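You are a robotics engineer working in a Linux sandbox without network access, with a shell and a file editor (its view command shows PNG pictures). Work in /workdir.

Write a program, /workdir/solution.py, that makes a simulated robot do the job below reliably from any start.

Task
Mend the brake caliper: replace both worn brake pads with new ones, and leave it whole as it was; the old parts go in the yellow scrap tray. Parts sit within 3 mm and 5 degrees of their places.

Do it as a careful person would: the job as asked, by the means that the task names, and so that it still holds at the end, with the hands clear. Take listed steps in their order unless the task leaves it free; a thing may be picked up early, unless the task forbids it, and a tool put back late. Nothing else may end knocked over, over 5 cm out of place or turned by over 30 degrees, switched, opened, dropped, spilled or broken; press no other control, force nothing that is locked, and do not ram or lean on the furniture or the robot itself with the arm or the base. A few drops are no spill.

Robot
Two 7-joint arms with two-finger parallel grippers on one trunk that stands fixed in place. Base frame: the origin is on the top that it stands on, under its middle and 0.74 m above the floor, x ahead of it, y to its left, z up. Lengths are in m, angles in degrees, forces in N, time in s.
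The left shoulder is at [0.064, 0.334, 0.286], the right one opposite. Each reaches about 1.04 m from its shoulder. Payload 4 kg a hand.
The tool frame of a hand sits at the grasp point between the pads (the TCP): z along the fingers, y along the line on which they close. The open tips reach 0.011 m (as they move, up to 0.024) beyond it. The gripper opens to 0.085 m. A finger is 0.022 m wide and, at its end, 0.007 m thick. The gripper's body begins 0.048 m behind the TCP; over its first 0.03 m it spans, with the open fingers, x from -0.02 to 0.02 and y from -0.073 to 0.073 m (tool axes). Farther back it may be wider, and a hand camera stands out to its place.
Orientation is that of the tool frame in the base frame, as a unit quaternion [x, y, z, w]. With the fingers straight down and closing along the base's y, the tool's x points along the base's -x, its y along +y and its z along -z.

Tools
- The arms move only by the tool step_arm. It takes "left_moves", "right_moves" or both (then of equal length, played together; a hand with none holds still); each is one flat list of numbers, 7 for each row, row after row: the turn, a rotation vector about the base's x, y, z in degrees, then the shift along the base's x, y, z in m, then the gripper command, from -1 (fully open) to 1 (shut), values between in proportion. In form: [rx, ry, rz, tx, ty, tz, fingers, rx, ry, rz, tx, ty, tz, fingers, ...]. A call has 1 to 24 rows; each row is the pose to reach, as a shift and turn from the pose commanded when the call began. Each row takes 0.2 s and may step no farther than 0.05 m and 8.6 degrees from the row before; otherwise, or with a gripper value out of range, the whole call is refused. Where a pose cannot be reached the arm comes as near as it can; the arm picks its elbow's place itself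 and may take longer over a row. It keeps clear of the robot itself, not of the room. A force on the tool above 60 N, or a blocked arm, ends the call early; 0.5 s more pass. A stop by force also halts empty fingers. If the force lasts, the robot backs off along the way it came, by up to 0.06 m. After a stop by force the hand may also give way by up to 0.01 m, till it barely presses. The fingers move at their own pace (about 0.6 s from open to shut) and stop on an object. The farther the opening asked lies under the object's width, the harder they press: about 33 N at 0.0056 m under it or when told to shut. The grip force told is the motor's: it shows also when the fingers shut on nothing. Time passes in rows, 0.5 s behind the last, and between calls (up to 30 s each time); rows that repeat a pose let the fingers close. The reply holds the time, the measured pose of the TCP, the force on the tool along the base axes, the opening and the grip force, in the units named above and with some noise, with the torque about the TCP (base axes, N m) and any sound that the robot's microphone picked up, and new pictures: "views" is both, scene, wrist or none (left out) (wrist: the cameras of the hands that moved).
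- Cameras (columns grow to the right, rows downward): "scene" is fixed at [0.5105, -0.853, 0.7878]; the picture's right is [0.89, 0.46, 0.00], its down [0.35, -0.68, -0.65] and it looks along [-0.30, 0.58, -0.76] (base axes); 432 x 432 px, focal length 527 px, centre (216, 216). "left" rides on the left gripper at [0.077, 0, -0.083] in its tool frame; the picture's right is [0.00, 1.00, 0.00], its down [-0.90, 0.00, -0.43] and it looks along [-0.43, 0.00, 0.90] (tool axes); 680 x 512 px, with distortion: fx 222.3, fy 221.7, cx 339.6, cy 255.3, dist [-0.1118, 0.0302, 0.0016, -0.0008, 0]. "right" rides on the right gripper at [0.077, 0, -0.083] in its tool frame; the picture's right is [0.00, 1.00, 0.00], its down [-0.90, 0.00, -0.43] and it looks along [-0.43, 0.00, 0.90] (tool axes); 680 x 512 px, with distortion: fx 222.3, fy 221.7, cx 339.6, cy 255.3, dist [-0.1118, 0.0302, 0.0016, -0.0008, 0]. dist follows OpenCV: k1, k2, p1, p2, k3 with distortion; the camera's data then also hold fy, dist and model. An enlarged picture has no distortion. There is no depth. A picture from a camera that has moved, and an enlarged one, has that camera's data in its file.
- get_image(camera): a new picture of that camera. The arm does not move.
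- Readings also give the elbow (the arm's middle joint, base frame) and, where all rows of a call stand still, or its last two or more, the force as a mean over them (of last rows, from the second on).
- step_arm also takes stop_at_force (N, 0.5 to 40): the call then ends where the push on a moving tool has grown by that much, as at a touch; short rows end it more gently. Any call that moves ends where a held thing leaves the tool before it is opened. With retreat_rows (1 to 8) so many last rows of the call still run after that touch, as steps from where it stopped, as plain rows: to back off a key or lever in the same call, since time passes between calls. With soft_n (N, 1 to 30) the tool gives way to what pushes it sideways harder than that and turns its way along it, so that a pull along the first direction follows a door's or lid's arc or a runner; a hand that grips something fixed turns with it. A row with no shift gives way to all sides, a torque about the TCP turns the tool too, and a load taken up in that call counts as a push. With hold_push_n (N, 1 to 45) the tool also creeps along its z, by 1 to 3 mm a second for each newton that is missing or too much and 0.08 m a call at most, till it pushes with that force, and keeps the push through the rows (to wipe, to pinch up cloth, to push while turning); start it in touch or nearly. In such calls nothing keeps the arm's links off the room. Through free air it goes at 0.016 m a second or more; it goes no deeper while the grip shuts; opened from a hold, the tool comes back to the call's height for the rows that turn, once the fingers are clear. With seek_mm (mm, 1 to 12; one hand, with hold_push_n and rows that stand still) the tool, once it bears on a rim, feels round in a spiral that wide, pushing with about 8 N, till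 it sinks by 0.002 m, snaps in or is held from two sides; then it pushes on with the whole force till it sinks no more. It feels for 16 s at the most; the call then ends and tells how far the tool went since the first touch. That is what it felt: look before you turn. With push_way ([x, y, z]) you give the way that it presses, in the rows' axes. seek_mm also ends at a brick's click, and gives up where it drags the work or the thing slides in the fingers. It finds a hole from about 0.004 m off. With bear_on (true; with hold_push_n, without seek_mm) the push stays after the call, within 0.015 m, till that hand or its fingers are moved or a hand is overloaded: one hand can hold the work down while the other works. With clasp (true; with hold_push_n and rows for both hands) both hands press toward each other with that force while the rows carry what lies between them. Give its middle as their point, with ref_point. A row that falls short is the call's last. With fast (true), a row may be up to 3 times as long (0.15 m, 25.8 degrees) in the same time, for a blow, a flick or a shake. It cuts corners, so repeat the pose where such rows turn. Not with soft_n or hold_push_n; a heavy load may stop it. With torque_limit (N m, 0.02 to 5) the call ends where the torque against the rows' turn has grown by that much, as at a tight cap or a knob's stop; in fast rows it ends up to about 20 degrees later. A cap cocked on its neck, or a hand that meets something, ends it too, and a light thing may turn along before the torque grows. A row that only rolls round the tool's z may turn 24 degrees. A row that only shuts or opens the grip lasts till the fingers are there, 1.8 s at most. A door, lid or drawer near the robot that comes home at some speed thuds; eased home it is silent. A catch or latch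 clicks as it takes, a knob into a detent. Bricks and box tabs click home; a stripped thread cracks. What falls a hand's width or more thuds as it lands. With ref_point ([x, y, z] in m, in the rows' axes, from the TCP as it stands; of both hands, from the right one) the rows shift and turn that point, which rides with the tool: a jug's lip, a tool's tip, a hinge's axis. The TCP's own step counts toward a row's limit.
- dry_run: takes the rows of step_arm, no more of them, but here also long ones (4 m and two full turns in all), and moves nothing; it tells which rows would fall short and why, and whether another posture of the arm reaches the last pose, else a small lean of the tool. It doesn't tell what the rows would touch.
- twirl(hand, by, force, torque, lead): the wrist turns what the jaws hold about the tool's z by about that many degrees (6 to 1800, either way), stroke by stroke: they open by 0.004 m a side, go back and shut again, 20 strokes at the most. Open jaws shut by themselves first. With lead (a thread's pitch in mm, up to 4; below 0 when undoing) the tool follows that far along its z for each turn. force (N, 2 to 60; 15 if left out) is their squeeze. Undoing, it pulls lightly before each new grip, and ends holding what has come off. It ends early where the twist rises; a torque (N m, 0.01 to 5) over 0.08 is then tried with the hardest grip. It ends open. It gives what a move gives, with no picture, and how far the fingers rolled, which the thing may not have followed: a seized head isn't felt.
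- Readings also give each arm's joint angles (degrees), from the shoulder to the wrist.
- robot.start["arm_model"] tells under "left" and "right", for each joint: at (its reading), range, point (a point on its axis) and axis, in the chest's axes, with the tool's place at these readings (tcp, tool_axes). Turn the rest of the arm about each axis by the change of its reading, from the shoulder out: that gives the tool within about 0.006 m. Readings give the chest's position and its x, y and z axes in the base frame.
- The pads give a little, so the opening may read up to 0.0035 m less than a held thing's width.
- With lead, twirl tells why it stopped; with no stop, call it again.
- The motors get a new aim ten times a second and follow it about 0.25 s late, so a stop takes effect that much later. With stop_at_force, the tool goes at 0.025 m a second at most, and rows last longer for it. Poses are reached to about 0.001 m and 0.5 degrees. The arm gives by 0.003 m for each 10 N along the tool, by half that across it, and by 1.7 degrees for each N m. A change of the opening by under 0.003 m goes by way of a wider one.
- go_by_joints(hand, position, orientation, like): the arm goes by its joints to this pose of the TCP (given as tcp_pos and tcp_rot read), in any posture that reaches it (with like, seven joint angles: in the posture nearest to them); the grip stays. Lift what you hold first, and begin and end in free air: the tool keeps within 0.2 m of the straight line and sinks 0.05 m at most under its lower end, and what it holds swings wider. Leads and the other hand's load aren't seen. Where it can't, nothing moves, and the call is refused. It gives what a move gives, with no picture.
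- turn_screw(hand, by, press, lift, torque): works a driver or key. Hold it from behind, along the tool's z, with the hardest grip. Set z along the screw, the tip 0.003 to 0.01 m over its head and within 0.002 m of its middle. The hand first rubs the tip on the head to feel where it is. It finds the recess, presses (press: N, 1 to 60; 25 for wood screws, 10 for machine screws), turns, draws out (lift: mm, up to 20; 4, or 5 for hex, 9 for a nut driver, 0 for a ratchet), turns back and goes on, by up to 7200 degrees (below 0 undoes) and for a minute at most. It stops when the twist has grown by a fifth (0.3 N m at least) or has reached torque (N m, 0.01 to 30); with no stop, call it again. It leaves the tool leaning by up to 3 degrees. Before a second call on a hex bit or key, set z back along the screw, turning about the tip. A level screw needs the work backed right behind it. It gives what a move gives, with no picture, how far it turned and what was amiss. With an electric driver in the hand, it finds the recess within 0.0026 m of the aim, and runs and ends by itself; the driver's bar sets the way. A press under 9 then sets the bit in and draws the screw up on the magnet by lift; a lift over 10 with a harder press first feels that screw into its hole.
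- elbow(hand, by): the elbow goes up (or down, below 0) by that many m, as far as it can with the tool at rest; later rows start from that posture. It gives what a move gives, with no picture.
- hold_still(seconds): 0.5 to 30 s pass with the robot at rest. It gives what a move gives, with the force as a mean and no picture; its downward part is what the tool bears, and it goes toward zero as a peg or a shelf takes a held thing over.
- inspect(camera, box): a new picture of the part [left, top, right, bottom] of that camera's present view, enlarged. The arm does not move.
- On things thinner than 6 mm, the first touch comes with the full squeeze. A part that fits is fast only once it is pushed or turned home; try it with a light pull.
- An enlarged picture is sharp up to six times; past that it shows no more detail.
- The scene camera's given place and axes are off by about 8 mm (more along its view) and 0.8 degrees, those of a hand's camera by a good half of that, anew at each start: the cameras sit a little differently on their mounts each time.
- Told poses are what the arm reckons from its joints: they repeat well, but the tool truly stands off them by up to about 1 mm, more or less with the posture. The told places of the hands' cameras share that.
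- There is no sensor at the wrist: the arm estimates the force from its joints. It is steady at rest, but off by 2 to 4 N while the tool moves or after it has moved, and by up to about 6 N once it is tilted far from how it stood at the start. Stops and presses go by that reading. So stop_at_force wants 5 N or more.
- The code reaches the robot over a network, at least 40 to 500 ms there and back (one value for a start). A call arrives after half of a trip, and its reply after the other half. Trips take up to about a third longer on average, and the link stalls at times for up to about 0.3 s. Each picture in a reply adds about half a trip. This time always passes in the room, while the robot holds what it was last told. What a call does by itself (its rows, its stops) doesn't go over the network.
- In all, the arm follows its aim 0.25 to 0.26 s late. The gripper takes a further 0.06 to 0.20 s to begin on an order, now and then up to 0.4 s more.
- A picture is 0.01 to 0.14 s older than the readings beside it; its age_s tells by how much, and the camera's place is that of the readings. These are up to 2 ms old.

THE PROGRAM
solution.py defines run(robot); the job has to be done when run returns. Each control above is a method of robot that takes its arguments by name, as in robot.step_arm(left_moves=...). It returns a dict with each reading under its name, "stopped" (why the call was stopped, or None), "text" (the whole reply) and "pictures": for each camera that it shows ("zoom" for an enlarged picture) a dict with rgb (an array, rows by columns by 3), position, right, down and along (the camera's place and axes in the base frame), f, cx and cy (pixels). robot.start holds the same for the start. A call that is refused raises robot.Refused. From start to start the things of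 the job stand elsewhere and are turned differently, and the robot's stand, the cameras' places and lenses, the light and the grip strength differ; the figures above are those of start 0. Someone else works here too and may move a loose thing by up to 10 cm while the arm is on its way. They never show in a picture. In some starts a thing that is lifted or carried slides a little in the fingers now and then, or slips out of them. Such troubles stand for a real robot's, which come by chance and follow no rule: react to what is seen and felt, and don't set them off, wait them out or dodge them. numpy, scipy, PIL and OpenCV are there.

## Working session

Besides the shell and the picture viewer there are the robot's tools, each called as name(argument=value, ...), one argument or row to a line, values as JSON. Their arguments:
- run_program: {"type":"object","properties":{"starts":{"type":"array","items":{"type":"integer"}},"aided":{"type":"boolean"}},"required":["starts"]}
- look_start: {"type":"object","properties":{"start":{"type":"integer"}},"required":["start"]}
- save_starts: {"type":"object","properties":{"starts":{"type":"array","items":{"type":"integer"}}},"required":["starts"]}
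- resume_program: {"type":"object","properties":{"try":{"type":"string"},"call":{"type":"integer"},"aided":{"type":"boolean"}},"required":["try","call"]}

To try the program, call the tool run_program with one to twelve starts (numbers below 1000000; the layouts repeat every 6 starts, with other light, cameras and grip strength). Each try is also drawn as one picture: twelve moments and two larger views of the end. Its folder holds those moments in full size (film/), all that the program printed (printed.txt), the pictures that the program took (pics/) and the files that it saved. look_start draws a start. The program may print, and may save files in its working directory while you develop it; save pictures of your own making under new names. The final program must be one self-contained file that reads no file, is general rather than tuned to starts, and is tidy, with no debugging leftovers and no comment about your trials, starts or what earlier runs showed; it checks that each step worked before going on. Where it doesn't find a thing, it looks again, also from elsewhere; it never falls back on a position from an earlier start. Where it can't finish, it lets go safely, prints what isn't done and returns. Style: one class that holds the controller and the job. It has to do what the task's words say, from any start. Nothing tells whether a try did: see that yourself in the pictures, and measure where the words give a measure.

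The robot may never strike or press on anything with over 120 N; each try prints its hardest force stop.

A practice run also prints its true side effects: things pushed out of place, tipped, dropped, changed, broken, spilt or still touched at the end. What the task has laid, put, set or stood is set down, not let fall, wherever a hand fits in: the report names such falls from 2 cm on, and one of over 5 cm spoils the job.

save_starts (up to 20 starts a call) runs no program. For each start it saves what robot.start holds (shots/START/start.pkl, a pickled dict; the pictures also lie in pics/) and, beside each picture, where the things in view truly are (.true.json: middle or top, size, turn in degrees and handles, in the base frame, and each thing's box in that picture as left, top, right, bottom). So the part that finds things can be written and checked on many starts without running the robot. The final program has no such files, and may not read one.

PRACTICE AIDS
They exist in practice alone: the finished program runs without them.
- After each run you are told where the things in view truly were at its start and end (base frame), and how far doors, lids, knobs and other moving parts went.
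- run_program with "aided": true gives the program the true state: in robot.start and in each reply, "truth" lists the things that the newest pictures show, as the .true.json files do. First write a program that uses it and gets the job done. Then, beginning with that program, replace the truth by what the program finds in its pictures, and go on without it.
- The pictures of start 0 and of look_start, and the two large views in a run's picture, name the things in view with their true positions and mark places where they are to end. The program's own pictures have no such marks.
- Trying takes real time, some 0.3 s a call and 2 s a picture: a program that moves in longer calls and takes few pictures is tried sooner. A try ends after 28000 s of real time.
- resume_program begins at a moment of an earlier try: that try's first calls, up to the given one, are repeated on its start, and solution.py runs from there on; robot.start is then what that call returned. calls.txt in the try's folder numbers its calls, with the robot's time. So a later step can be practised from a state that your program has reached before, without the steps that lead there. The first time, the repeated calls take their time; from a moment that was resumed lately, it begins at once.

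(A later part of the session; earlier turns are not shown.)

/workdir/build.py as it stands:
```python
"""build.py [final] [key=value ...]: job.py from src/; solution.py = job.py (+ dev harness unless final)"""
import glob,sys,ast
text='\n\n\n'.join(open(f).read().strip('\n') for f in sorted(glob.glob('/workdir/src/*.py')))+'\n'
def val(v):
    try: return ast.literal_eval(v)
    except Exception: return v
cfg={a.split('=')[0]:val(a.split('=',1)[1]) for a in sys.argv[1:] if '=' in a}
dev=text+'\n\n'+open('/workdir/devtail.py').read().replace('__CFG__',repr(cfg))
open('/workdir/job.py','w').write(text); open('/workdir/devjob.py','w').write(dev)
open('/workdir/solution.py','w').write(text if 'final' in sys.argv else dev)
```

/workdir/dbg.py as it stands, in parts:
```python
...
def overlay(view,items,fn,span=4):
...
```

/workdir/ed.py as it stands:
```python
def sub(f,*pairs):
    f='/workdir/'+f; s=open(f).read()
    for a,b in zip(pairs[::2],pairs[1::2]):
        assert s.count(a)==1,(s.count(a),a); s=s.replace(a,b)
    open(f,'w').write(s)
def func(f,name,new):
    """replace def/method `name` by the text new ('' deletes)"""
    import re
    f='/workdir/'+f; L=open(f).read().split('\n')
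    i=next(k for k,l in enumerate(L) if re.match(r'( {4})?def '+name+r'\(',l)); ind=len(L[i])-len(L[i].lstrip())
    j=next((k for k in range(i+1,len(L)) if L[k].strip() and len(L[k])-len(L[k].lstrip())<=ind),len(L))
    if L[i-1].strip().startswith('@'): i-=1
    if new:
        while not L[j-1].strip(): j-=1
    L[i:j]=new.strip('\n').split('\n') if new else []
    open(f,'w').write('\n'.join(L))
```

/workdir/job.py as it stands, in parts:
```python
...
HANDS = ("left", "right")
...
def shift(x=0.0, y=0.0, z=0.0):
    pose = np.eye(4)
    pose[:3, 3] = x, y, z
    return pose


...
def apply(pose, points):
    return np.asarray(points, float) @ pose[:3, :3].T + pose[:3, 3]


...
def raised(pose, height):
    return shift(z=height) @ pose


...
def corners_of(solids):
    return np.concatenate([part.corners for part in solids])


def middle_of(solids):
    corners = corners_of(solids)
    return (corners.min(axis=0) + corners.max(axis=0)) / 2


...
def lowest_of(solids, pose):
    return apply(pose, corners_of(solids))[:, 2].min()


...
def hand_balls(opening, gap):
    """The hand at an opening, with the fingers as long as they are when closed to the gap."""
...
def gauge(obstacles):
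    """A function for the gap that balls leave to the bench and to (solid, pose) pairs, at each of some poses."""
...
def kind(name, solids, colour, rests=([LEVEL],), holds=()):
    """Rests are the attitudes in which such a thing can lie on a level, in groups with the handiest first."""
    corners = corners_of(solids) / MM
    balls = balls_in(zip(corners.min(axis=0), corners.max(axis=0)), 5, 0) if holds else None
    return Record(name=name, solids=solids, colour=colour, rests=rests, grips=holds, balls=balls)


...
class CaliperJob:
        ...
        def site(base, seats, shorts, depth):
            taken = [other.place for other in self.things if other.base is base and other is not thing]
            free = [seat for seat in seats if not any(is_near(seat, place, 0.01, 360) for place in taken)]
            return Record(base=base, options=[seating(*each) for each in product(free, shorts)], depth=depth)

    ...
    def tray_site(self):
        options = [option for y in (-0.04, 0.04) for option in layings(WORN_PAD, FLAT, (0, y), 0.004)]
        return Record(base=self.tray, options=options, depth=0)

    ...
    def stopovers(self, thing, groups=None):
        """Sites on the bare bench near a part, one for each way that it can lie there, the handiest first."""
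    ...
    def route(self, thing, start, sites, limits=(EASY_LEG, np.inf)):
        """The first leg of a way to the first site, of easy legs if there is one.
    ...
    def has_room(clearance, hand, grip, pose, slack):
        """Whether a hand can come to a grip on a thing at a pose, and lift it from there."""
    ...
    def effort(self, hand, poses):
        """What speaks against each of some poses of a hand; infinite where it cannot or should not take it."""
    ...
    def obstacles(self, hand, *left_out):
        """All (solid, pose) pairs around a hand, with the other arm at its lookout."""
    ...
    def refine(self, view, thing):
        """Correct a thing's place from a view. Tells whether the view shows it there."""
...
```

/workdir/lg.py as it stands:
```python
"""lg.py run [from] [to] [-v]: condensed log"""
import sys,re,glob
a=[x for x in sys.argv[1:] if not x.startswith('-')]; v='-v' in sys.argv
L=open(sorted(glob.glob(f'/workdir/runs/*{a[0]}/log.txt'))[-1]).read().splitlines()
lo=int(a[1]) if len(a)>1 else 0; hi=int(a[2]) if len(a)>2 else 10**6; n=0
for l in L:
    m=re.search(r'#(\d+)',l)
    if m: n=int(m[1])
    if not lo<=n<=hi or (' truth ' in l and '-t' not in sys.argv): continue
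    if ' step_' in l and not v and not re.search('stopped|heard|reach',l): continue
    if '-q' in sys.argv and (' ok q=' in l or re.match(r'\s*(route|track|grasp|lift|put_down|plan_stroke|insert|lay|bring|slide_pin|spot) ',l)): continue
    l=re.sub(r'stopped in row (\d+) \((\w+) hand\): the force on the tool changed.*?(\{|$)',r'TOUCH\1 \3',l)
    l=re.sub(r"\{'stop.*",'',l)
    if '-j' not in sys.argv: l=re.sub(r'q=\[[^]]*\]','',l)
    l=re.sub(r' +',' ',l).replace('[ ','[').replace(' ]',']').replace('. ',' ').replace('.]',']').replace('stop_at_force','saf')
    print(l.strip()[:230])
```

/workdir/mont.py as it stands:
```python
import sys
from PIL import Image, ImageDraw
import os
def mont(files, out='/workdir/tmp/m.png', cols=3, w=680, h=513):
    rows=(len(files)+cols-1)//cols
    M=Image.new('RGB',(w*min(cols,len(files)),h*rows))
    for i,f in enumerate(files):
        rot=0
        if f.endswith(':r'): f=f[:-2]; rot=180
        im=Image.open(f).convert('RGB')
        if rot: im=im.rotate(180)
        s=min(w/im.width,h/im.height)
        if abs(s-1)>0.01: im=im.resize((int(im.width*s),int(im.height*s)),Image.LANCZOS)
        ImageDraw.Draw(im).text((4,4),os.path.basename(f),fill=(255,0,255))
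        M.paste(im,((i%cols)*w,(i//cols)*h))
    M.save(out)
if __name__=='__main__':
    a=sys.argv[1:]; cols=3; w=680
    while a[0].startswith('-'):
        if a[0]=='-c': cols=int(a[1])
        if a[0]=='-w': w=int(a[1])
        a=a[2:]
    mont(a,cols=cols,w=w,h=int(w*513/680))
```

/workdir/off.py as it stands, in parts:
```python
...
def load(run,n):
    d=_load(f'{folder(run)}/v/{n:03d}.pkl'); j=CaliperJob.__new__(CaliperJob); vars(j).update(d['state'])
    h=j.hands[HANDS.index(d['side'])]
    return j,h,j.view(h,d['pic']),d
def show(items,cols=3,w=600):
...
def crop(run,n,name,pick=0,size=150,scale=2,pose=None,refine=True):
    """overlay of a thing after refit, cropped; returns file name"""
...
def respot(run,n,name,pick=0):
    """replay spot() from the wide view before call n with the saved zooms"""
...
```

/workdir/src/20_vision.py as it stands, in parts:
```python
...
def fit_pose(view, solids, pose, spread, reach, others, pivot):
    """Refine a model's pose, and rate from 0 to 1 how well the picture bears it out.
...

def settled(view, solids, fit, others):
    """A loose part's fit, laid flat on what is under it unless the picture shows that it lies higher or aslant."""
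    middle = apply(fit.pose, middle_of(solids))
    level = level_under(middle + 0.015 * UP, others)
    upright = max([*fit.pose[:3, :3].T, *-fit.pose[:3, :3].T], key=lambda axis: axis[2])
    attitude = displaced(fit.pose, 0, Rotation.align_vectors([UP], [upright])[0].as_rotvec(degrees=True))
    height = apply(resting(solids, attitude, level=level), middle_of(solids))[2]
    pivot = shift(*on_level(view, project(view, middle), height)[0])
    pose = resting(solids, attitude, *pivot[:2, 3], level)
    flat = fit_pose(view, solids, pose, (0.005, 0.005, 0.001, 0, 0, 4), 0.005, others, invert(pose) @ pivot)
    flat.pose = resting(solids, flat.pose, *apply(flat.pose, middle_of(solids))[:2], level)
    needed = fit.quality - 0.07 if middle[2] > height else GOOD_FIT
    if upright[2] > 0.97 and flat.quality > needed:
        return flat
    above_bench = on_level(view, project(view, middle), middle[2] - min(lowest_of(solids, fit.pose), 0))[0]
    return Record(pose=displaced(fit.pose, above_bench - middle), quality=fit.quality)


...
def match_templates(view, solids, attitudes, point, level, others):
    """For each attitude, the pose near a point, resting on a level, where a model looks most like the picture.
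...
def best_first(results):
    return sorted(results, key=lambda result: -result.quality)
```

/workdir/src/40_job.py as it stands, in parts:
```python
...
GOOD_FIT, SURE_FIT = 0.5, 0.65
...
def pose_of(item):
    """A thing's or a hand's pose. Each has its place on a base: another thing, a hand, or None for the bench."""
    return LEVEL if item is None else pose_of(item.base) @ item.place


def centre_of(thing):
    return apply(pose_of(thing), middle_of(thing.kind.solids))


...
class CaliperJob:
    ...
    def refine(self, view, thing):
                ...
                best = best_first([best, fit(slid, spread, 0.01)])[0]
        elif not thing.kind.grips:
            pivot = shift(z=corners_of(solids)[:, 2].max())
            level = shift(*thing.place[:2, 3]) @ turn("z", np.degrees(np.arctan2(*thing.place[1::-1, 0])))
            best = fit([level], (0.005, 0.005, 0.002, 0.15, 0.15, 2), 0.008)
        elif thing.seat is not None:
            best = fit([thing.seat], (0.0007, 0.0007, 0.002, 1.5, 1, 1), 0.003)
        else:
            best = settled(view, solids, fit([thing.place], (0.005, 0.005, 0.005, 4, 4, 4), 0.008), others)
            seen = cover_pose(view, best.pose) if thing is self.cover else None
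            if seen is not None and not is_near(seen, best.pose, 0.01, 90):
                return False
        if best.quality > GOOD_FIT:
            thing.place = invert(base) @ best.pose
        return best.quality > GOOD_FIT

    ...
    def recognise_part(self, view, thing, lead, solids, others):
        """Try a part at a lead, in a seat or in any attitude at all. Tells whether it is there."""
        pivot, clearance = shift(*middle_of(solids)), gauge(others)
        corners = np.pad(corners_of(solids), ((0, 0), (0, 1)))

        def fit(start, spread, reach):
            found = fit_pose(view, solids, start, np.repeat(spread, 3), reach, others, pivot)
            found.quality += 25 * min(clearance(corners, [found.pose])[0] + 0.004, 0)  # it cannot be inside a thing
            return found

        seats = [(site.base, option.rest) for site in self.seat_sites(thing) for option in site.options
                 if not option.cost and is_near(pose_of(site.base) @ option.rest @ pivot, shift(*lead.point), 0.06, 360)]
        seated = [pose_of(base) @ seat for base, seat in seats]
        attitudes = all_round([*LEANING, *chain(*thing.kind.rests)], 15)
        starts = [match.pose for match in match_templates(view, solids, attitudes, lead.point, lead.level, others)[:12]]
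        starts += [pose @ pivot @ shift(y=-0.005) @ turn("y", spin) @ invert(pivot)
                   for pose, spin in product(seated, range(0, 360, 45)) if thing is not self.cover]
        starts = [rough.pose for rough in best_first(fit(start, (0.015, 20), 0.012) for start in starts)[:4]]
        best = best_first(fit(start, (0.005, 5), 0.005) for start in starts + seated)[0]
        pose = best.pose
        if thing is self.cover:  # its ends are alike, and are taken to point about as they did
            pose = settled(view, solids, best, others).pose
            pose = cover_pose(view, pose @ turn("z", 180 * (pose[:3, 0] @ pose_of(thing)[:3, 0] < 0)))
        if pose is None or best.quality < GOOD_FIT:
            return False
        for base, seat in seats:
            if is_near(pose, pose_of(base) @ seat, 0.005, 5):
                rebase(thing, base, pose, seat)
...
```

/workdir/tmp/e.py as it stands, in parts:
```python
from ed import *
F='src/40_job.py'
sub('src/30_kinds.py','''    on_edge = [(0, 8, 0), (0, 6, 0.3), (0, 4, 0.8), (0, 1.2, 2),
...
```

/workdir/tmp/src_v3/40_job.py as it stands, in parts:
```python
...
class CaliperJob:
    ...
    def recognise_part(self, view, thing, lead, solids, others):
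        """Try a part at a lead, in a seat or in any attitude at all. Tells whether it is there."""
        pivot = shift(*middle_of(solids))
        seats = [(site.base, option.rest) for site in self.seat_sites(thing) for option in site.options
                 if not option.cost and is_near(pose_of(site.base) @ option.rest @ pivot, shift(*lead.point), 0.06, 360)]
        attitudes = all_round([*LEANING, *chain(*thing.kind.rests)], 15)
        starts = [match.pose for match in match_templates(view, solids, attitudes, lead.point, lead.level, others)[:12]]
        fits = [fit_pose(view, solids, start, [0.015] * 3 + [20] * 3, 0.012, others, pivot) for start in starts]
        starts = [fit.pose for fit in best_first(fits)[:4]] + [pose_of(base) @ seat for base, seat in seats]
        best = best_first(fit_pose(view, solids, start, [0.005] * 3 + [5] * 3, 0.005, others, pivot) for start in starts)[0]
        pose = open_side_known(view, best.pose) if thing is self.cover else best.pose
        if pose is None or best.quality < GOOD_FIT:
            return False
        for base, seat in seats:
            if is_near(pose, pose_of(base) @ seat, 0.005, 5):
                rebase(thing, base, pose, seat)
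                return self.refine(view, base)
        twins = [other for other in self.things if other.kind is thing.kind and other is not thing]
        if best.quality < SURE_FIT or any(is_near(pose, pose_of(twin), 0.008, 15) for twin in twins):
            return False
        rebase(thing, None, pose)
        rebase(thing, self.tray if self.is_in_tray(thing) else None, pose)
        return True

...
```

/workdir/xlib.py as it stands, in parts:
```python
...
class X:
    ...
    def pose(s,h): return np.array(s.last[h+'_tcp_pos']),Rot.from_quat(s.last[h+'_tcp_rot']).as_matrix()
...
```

View /workdir/tmp/m.png

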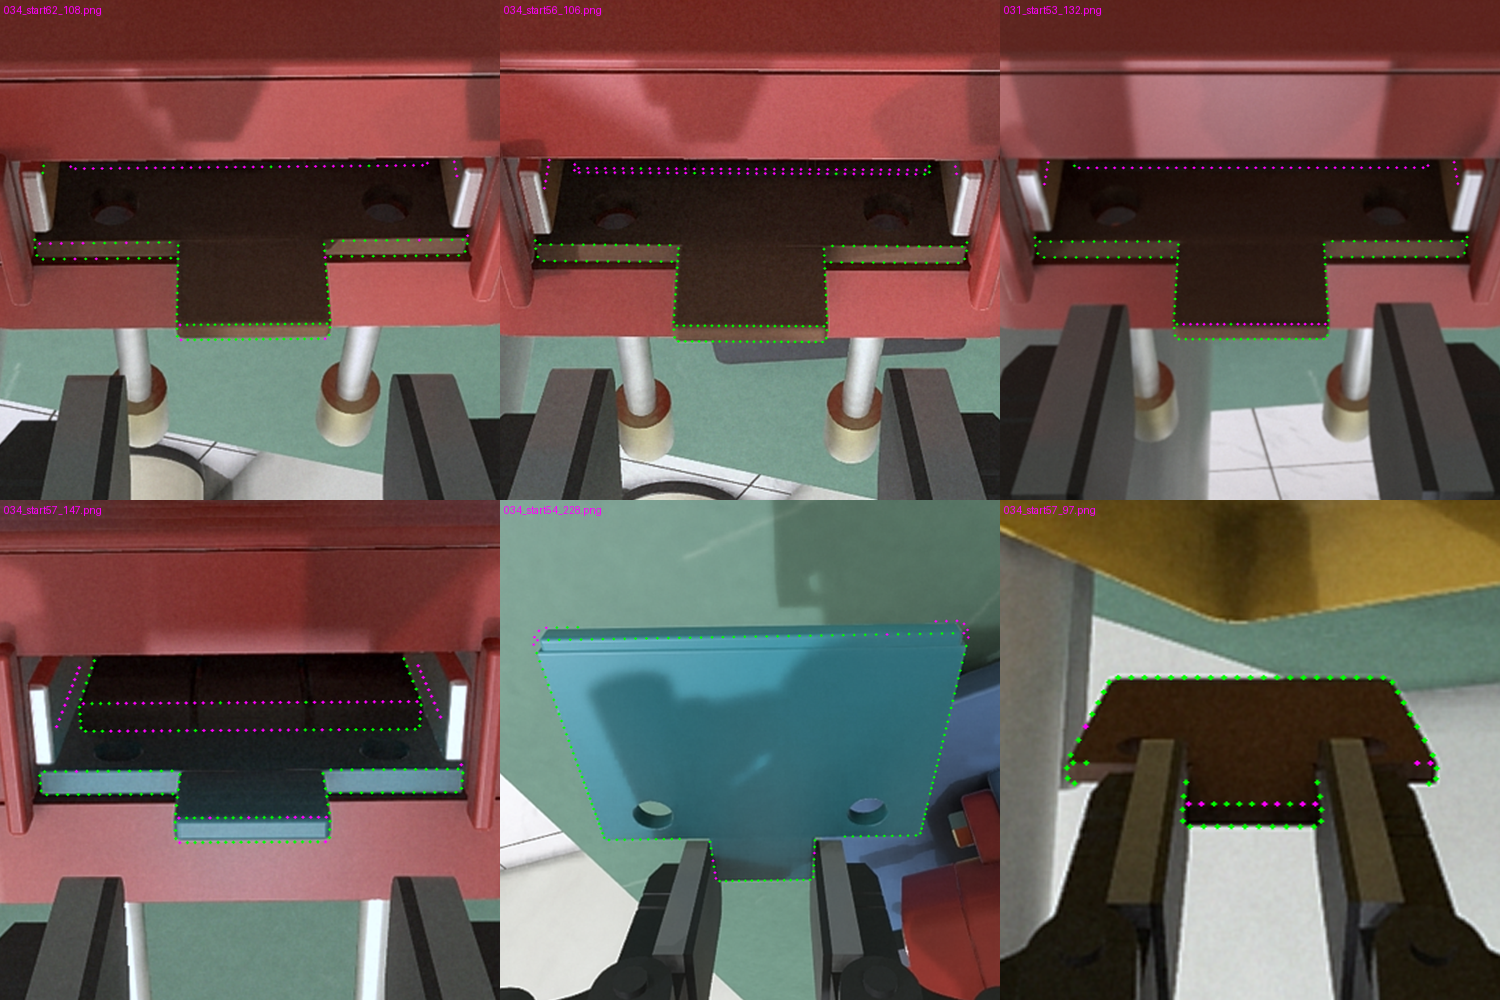

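```bash
cd /workdir && python3 - <<'E'
from ed import *
sub('off.py',"    h=j.hands[HANDS.index(d['side'])]\n","    h=j.hands[HANDS.index(d['side'])]; j.bystanders=getattr(j,'bystanders',[])\n    for t in j.things: t.has_fallen=getattr(t,'has_fallen',False)\n")
sub('src/20_vision.py','''def settled(view''','''def fit_loose(view, its_kind, pose, spread, reach, others):
    """Refine a loose part's pose. It is rated lower inside another thing, or aslant with nothing to lean on."""
    solids, balls, clearance = its_kind.solids, its_kind.balls, gauge(others)
    fit = fit_pose(view, solids, pose, np.repeat(spread, 3), reach, others, shift(*middle_of(solids)))
    overlap = -clearance(np.pad(corners_of(solids), ((0, 0), (0, 1))), [fit.pose])[0]
    aloft = balls[apply(fit.pose, balls[:, :3])[:, 2] > lowest_of(solids, fit.pose) + 0.012]
    unpropped = np.abs(fit.pose[2, :3]).max() < 0.95 and len(aloft) and clearance(aloft, [fit.pose])[0] > 0.006
    fit.quality -= 25 * max(overlap - 0.004, 0) + 0.2 * unpropped
    return fit


def settled(view''')
sub('src/40_job.py',
'''        pivot, clearance = shift(*middle_of(solids)), gauge(others)
        corners = np.pad(corners_of(solids), ((0, 0), (0, 1)))

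        def fit(start, spread, reach):
            found = fit_pose(view, solids, start, np.repeat(spread, 3), reach, others, pivot)
            found.quality += 25 * min(clearance(corners, [found.pose])[0] + 0.004, 0)  # it cannot be inside a thing
            return found

''','''        pivot = shift(*middle_of(solids))
''',
'''        starts = [rough.pose for rough in best_first(fit(start, (0.015, 20), 0.012) for start in starts)[:4]]
        best = best_first(fit(start, (0.005, 5), 0.005) for start in starts + seated)[0]
''','''        rough = best_first(fit_loose(view, thing.kind, start, (0.015, 20), 0.012, others) for start in starts)
        starts = [fit.pose for fit in rough[:4]] + seated
        starts += [match.pose for match in matches if np.abs(match.pose[2, :3]).max() > 0.99][:3]
        best = best_first(fit_loose(view, thing.kind, start, (0.005, 5), 0.005, others) for start in starts)[0]
''',
'''        starts = [match.pose for match in match_templates(view, solids, attitudes, lead.point, lead.level, others)[:12]]
''','''        matches = match_templates(view, solids, attitudes, lead.point, lead.level, others)
        starts = [match.pose for match in matches[:12]]
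''',
'''settled(view, solids, fit([thing.place], (0.005, 0.005, 0.005, 4, 4, 4), 0.008), others)''',
'''settled(view, solids, fit_loose(view, thing.kind, pose_of(thing), (0.005, 4), 0.008, others), others)''')
E
python3 build.py && cat > tmp/reg2.py <<'E'
import os; os.environ['OMP_NUM_THREADS']=os.environ['OPENBLAS_NUM_THREADS']='1'
from off import *
import re,devjob,pickle,io,contextlib,multiprocessing as mp
cv2.setNumThreads(1)
L=[]
for f in sorted(glob.glob('/workdir/runs/0[2-9]*/log.txt')):
    run=f.split('/')[-2]
    if run<'029': continue
    for m in re.finditer(r'#(\d+) (found|best) (cover|worn pad|new pad) q=(\S+) \[(.*?)\]',open(f).read()):
        L.append((m[3],run,int(m[1]),m[2]=='found',np.array(m[5].split(),float)/1e3))
def one(l):
    name,run,n,was,c0=l; s=io.StringIO()
    with contextlib.redirect_stdout(s): j,t=respot(run,n,name)
    tr=[x for x in load(run,n)[3]['truth'] or [] if 'centre' in x and name.split()[0] in x['name']]
    if not tr: return None
    x=min(tr,key=lambda x:np.linalg.norm(centre_of(t)-x['centre']))
    return name,run,n,was,min(np.linalg.norm(c0-x['centre']) for x in tr)*1e3,'True' in s.getvalue(),np.linalg.norm(centre_of(t)-x['centre'])*1e3,abs(np.degrees(np.arccos(np.clip(pose_of(t)[2,2],-1,1)))-x['tilt'])
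print(len(L),flush=True)
with mp.Pool(2) as p: R=[r for r in p.map(one,L,1) if r]
pickle.dump(R,open('/workdir/tmp/reg2.pkl','wb'))
print('old found',sum(r[3] for r in R),'bad',sum(r[3] and r[4]>9 for r in R),'new found',sum(r[5] for r in R),'bad',sum(r[5] and (r[6]>9 or r[7]>15) for r in R))
for r in R:
    if r[5] and (r[6]>9 or r[7]>15) or r[3]!=r[5] or r[3] and r[4]>9: print(*[round(x) if isinstance(x,float) else x for x in r])
E
time python3 - < tmp/reg2.py 2>&1 | tail -40
```

```text
94
old found 75 bad 8 new found 78 bad 3
worn pad 029_start47 143 True 2 False 88 90
worn pad 031_start113 144 True 22 False 49 0
worn pad 031_start113 154 False 17 True 8 133
worn pad 031_start113 159 False 14 True 22 2
worn pad 031_start113 165 True 126 False 22 118
worn pad 031_start113 180 True 28 True 2 0
worn pad 031_start113 192 True 12 True 2 0
new pad 031_start113 389 True 7 False 13 0
cover 031_start113 547 True 4 False 125 180
worn pad 031_start116 162 False 13 True 3 0
worn pad 034_start113 214 False 10 True 1 1
worn pad 034_start113 238 False 11 True 5 5
worn pad 034_start113 249 False 12 True 22 63
worn pad 034_start113 254 False 37 True 1 1
worn pad 034_start118 135 True 49 True 5 2
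cover 034_start119 127 True 18 True 2 0
cover 034_start119 154 True 20 True 0 0
new pad 034_start119 379 True 23 True 3 0
worn pad 034_start62 114 False 43 True 4 0
real	7m16.262s
user	14m20.444s
sys	0m1.443s
```

```bash
cd /workdir && grep "#14[3-8] \(found\|refine\|best\)" runs/029_start47/log.txt | cut -c1-170; python3 - <<'E' 2>&1 | tail -22
from off import *
import devjob
fl=devjob.fit_loose; F=[]
def f(v,k,p,s,r,o):
    x=fl(v,k,p,s,r,o)
    if r<.01: F.append((x,v,k,o)); 
    return x
devjob.fit_loose=f; M=[]
for run,n,name in (('029_start47',143,'worn pad'),('034_start113',249,'worn pad'),('031_start113',159,'worn pad')):
    F.clear(); respot(run,n,name); print([(round(x.quality,2),(apply(x.pose,middle_of(k.solids))*1e3).round().tolist()) for x,v,k,o in F][-5:])
    x,v,k,o=max(F,key=lambda e:e[0].quality); print(x.quality); M.append(f'/workdir/tmp/{run}_{n}.png'); overlay(v,[(k.solids,x.pose,o)],M[-1])
mont(M,cols=3,w=560,h=422)
E
```

```text
     #143 refine caliper ok q=0.86 cm=0.90 q0=0.86 d=[ 0.9 -0.  -0.1  0.  -0.  -0.1] place=[205.2 250.    0.6   0.3  -0.2 -98.4]
   #143 found worn pad q=0.56 [195. 252.  88.] up [  1.  -1. 100.] caliper cpu 8 TRUE (195 251 90 y81 t0)
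   #144 refine caliper ok q=0.90 cm=0.93 q0=0.90 d=[ 0.1 -0.  -0.1  0.  -0.   0.1] place=[205.1 249.9   0.5   0.3  -0.3 -98.4]
   #145 refine worn pad FAIL q=0.45 cm=0.52 q0=0.45 d=[ 0.1 -0.6  1.6  0.4  0.3  0.2] place=[ -0.1 -10.2  57.3   0.6  -0.1 179.5]
   #148 refine caliper ok q=0.95 cm=0.97 q0=0.95 d=[-0.9 -0.8 -0.4 -0.2  0.1  0.2] place=[204.5 251.    0.2   0.2  -0.  -98.2]
029_start47 143 False [196. 252.   3.] [  0. 100.   0.] cpu 16 (195 251 90 y81 t0)
[(np.float64(0.0), [217.0, 250.0, 90.0]), (np.float64(0.53), [195.0, 252.0, 88.0]), (np.float64(0.06), [133.0, 282.0, 104.0]), (np.float64(0.19), [163.0, 264.0, 106.0]), (np.float64(0.14), [134.0, 281.0, 105.0])]
0.6061971393729267
034_start113 249 True [186. 258.  86.] [ -2. -45.  89.] cpu 19 (157 -15 7 y32 t90) (206 253 92 y177 t90)
[(np.float64(0.09), [211.0, 251.0, 92.0]), (np.float64(0.04), [192.0, 252.0, 91.0]), (np.float64(0.18), [199.0, 254.0, 98.0]), (np.float64(-0.03), [209.0, 260.0, 96.0]), (np.float64(0.03), [211.0, 230.0, 98.0])]
0.8273704116932499
031_start113 159 True [211. 252. 111.] [15.  1. 99.] cpu 12 (213 253 132 y-98 t11) (195 251 90 y82 t0)
[(np.float64(0.55), [213.0, 250.0, 116.0]), (np.float64(0.65), [208.0, 249.0, 94.0]), (np.float64(0.27), [211.0, 237.0, 61.0]), (np.float64(-0.15), [196.0, 219.0, 63.0]), (np.float64(0.2), [211.0, 237.0, 59.0])]
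0.8360920418571918
```

View /workdir/tmp/m.png

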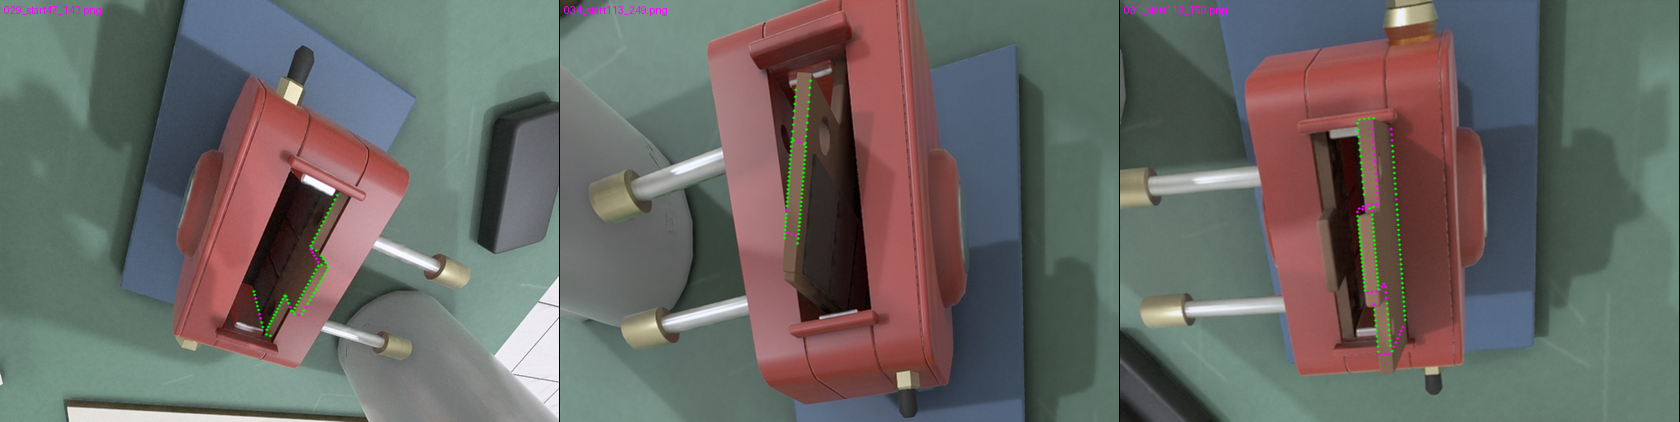

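```bash
cd /workdir && python3 - <<'E'
from ed import *
sub('src/20_vision.py','''    overlap = -clearance(np.pad(corners_of(solids), ((0, 0), (0, 1))), [fit.pose])[0]
''','''    points = np.concatenate([corners_of(solids), balls[:, :3]])
    overlap = -clearance(np.pad(points, ((0, 0), (0, 1))), [fit.pose])[0]
''')
E
python3 build.py && time python3 - < tmp/reg2.py 2>&1 | tail -40; python3 - <<'E' 2>&1 | tail -3
from off import *
j,t=respot('034_start113',264,'worn pad')
j.setbacks=[]; leg=j.route(t,pose_of(t),[j.tray_site()]+j.stopovers(t)); print(leg and (leg.grip.width,leg.grip.cost,leg.site.base is j.tray,leg.option.cost))
E
```

```text
94
old found 75 bad 8 new found 78 bad 3
worn pad 029_start47 143 True 2 False 88 90
worn pad 031_start113 144 True 22 False 49 0
worn pad 031_start113 154 False 17 True 8 133
worn pad 031_start113 159 False 14 True 22 2
worn pad 031_start113 165 True 126 False 22 118
worn pad 031_start113 180 True 28 True 2 0
worn pad 031_start113 192 True 12 True 2 0
new pad 031_start113 389 True 7 False 13 0
cover 031_start113 547 True 4 False 125 180
worn pad 031_start116 162 False 13 True 3 0
worn pad 034_start113 214 False 10 True 1 1
worn pad 034_start113 238 False 11 True 5 5
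worn pad 034_start113 249 False 12 True 22 63
worn pad 034_start113 254 False 37 True 1 1
worn pad 034_start118 135 True 49 True 5 2
cover 034_start119 127 True 18 True 2 0
cover 034_start119 154 True 20 True 0 0
new pad 034_start119 379 True 23 True 3 0
worn pad 034_start62 114 False 43 True 4 0
034_start113 264 True [205. 252.  91.] [-100.   -2.    1.] cpu 15 (157 -15 7 y32 t90) (206 253 92 y177 t90)
None
real	7m8.285s
user	14m3.428s
sys	0m1.398s
```

```bash
cd /workdir && python3 - <<'E'
from ed import *
sub('src/20_vision.py','''    points = np.concatenate([corners_of(solids), balls[:, :3]])
    overlap = -clearance(np.pad(points, ((0, 0), (0, 1))), [fit.pose])[0]
''','''    points = apply(raised(fit.pose, 0.006), np.concatenate([corners_of(solids), balls[:, :3]]))
    inside = clearance(np.zeros((1, 4)), [shift(*point) for point in points]) < -0.0015
''','25 * max(overlap - 0.004, 0) + 0.2','inside.mean() + 0.2')
E
python3 build.py && python3 - <<'E' 2>&1 | tail -30
from off import *
for a in (('029_start47',143,'worn pad'),('034_start113',249,'worn pad'),('031_start113',159,'worn pad'),('031_start113',154,'worn pad'),('025_start108',434,'cover')): respot(*a)
j,h,v,d=load('034_start113',265); t=j.worn_pads[1]; j.refine(v,t); j.setbacks=[]; start=pose_of(t); h=j.hands[0]
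G=gauge(j.obstacles(h,t)+[(p,start) for p in t.kind.solids]); G0=gauge(j.obstacles(h,t))
good=[g for g in t.kind.grips if np.isfinite(j.effort(h,start@g.pose)) and j.has_room(G,h,g,start,0)]
S=j.tray_site()
for g in good:
    r=[]
    for o in S.options:
        P=pose_of(j.tray)@o.place
        if np.isfinite(j.effort(h,P@g.pose)): r.append((round(G0(hand_balls(g.opening,g.width),[P@g.pose])[0]*1e3,1),o.cost,round(G0(t.kind.balls,[raised(P,.004)])[0]*1e3,1),bool(j.has_room(G0,h,g,P,.0005))))
    print(G0(hand_balls(g.width,g.width),[start@g.pose]),sorted(r)[-3:])
leg=j.route(t,pose_of(t),[j.tray_site()]+j.stopovers(t)); print(leg and (leg.grip.width,leg.grip.cost,leg.site.base is j.tray,leg.option.cost))
E
```

```text
029_start47 143 False [196. 252.   3.] [  0. 100.   0.] cpu 14 (195 251 90 y81 t0)
034_start113 249 False [204. 211.  36.] [-21.  -2.  98.] cpu 17 (157 -15 7 y32 t90) (206 253 92 y177 t90)
031_start113 159 True [211. 252. 111.] [15.  1. 99.] cpu 11 (213 253 132 y-98 t11) (195 251 90 y82 t0)
031_start113 154 True [214. 248. 126.] [-59.  -1. -81.] cpu 11 (213 253 132 y-98 t11) (195 251 90 y82 t0)
025_start108 434 True [ 120. -159.   10.] [  0.  -0. 100.] cpu 15 (121 -159 10 y154 t0)
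[0.] [(np.float64(-18.7), 5.0, np.float64(4.3), False), (np.float64(-16.5), 5.0, np.float64(2.5), False), (np.float64(-12.2), 5.0, np.float64(3.6), False)]
[0.] [(np.float64(-18.7), 5.0, np.float64(-1.5), False), (np.float64(-12.2), 5.0, np.float64(3.6), False), (np.float64(-7.8), 5.0, np.float64(2.5), False)]
[0.] [(np.float64(-15.1), 5.0, np.float64(-0.8), False), (np.float64(-12.3), 5.0, np.float64(4.3), False), (np.float64(-6.5), 5.0, np.float64(2.5), False)]
[0.] [(np.float64(-17.0), 1.0, np.float64(-2.2), False), (np.float64(-15.5), 5.0, np.float64(2.5), False), (np.float64(-9.6), 5.0, np.float64(4.3), False)]
(0.004, np.float64(3.8), False, np.float64(2.972243488848245))
```

```bash
cd /workdir && python3 - <<'E'
from ed import *
sub('src/40_job.py','''        starts = [fit.pose for fit in rough[:4]] + seated
        starts += [match.pose for match in matches if np.abs(match.pose[2, :3]).max() > 0.99][:3]
        best = best_first(fit_loose(view, thing.kind, start, (0.005, 5), 0.005, others) for start in starts)[0]
''','''        lying = [match for match in matches if np.abs(match.pose[2, :3]).max() > 0.99]
        starts = seated + [guess.pose for guess in rough[:4] + lying[:3]]
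        fits = [fit_loose(view, thing.kind, start, (0.005, 5), 0.005, others) for start in starts]
        best = best_first([fit for fit in fits if fit.quality > SURE_FIT] or fits[:len(seated)] or fits)[0]
''')
E
python3 build.py && (time python3 - < tmp/reg2.py) 2>&1 | head -8 
```

```text
94
old found 75 bad 8 new found 80 bad 3
worn pad 031_start113 144 True 22 False 49 0
worn pad 031_start113 154 False 17 True 8 133
worn pad 031_start113 159 False 14 True 22 2
worn pad 031_start113 165 True 126 False 22 118
worn pad 031_start113 180 True 28 True 2 0
worn pad 031_start113 192 True 12 True 2 0
```

```bash
cd /workdir; python3 - <<'E' 2>&1 | tail -8
from off import *
mont([crop('029_start47',145,'worn pad',1),crop('031_start114',209,'worn pad',1),crop('034_start119',611,'new pad',1)],cols=3,w=460,h=460)
E
python3 lg.py 034_start119 428 452 -v 2>/dev/null | grep -v "step_\|hold_" | cut -c1-140
```

```text
029_start47 145 [ -0.1 -10.2  57.3   0.6  -0.1 179.5]
031_start114 209 [ -0.   -9.3  59.6   0.1  -0.2 180. ]
034_start119 611 [-43.2  -0.3  53.7 -93.8  94.2 -48.7]
#428 refine new pad ok q=0.81 cm=0.70 q0=0.81 d=[0 0.4 -0.2 0.7 -0.2 0.5] place=[38 1.3 49.9 89.9 -89.7 -51.7]
#428 refine pad board ok q=0.96 cm=0.97 q0=0.96 d=[-0.5 -0.8 -0.8 0 0.1 -0] place=[164.4 540.2 0.1 0.2 -0.1 -86.4]
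insert left new pad
#430 refine new pad ok q=0.82 cm=0.81 q0=0.82 d=[-0.1 1.4 -0.2 2.9 0.2 0] place=[37.5 1.4 51.3 91.9 -91.6 -49.6]
#430 refine pad board ok q=0.76 cm=0.79 q0=0.76 d=[0.7 0.2 0 -0.1 -0.1 0] place=[164.6 539.5 0.1 0.1 -0.1 -86.4]
#432 refine new pad ok q=0.66 cm=0.51 q0=0.65 d=[-0 -2.1 0.4 -4.1 0.2 0.1] place=[38.3 1.4 49.3 89.1 -88.7 -52.1]
#432 refine pad board ok q=0.81 cm=0.79 q0=0.81 d=[-0.1 -1.3 0 0 0 -0.3] place=[163.4 539.6 0.1 0.1 -0.1 -86.6]
#434 refine new pad ok q=0.85 cm=0.78 q0=0.85 d=[0.1 -0.4 -0.1 0.3 -0 -0.3] place=[38.5 1.3 49 89.5 -88.7 -52]
#434 refine pad board FAIL q=0.00 cm=0.00 q0=0.00 d=[0 -0 -0.1 -0.1 -0 0] place=[163.4 539.6 0.1 0.1 -0.1 -86.6]
!! InterruptedError the pad board is not seen where it should be
locate pad board
#437 refine pad board ok q=0.94 cm=0.90 q0=0.94 d=[-1.1 1.4 1.3 -0.1 0 0.3] place=[164.7 540.8 1.4 0.1 -0 -86.3]
bring new pad
route new pad
-> left w=22 cost=6.0 held to pad board [-0 -55 9] up [0 0 100] z [-88 -4 -47] cpu 0
put_down left new pad
#439 refine new pad ok q=0.79 cm=0.69 q0=0.79 d=[-0 1.1 -0 0.7 -0.2 0.4] place=[38 1.3 50 89.6 -89.6 -51.5]
#439 refine pad board ok q=0.96 cm=0.96 q0=0.96 d=[1 0 -1 0.2 0 0] place=[164.8 539.8 0.4 0.3 -0.1 -86.3]
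insert left new pad
#441 refine new pad ok q=0.84 cm=0.72 q0=0.84 d=[0.2 1.2 -0.1 2 -0.1 0] place=[37.5 1.1 51 91 -91.1 -50.2]
#441 refine pad board ok q=0.91 cm=0.96 q0=0.91 d=[0.1 -1.5 -0.5 -0.2 -0.1 -0.3] place=[163.2 539.6 -0 0.1 -0.1 -86.6]
#443 refine new pad ok q=0.51 cm=0.35 q0=0.51 d=[-0 1.3 -0 1.9 0 0.2] place=[36.8 1.2 52.2 92.1 -92.4 -48.9]
#443 refine pad board ok q=0.97 cm=0.97 q0=0.97 d=[0.1 1.2 -0.2 0 0.1 0.1] place=[164.5 539.5 -0.2 0.2 -0 -86.5]
#445 refine new pad ok q=0.68 cm=0.55 q0=0.68 d=[-0.1 -2.9 0.3 -4.3 0.2 -0.1] place=[38.1 1.3 49.6 89.3 -89.3 -51.6]
#445 refine pad board ok q=0.88 cm=0.84 q0=0.88 d=[-0.1 -0.4 0.2 -0 0.1 0] place=[164.1 539.6 0 0.2 0 -86.4]
#447 refine new pad ok q=0.77 cm=0.76 q0=0.77 d=[0.1 -6.5 0.9 -8.2 -0.2 -0.4] place=[40.4 1 43.5 83.8 -83.6 -57.1]
#447 refine pad board ok q=0.85 cm=0.82 q0=0.85 d=[-0.5 0.7 -0.3 -0.1 -0.1 0.2] place=[164.8 540.1 -0.3 0 0 -86.2]
#450 refine new pad FAIL q=0.00 cm=0.00 q0=0.00 d=[-0 -0 0 -0 0 0] place=[40.4 1 43.5 83.8 -83.6 -57.1]
#450 refine pad board FAIL q=0.00 cm=0.00 q0=0.00 d=[-0 0 0.3 -0 -0 0] place=[164.8 540.1 -0.3 0 0 -86.2]
!! InterruptedError the pad board is not seen where it should be
locate pad board
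```

View /workdir/tmp/m.png

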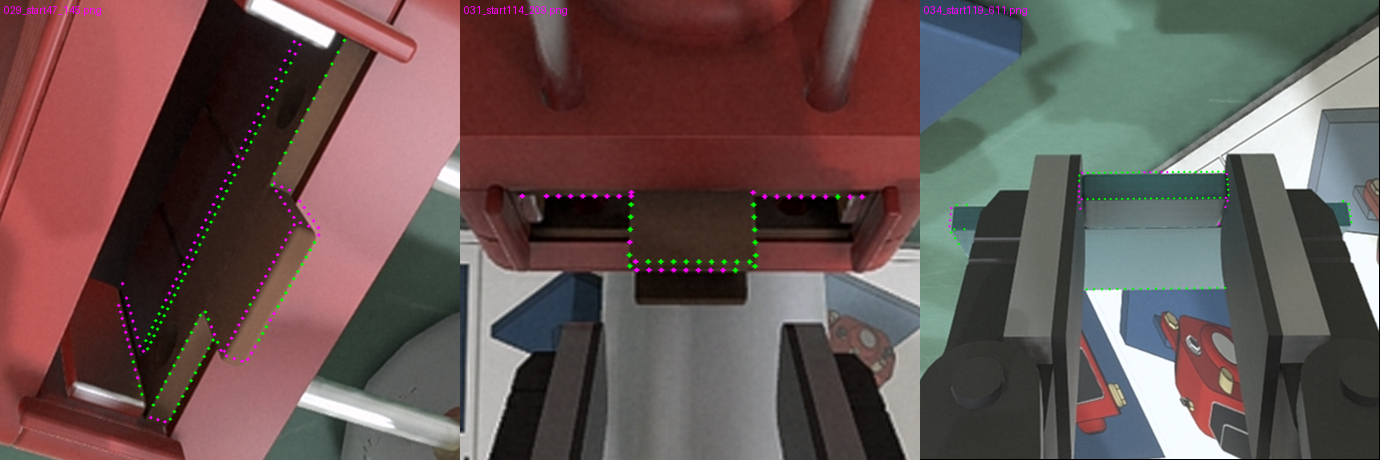

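```bash
cd /workdir && ls && ls runs | tail -20 && wc -l src/* && cat build.py
```

```text
__pycache__
build.py
dbg.py
devjob.py
devtail.py
ed.py
ev.py
hook_drop.py
job.py
kin.py
lg.py
mont.py
off.py
pics
runs
shots
sm.py
solution.py
src
st.py
start0
tmp
xlib.py
031_start113
031_start114
031_start115
031_start116
031_start117
031_start53
032_start114
033_start114
034_start113
034_start117
034_start118
034_start119
034_start54
034_start56
034_start57
034_start58
034_start59
034_start60
034_start61
034_start62
   86 src/00_head.py
  151 src/10_models.py
   97 src/15_arms.py
  413 src/20_vision.py
  112 src/30_kinds.py
  855 src/40_job.py
 1714 total
"""build.py [final] [key=value ...]: job.py from src/; solution.py = job.py (+ dev harness unless final)"""
import glob,sys,ast
text='\n\n\n'.join(open(f).read().strip('\n') for f in sorted(glob.glob('/workdir/src/*.py')))+'\n'
def val(v):
    try: return ast.literal_eval(v)
    except Exception: return v
cfg={a.split('=')[0]:val(a.split('=',1)[1]) for a in sys.argv[1:] if '=' in a}
dev=text+'\n\n'+open('/workdir/devtail.py').read().replace('__CFG__',repr(cfg))
open('/workdir/job.py','w').write(text); open('/workdir/devjob.py','w').write(dev)
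open('/workdir/solution.py','w').write(text if 'final' in sys.argv else dev)
```

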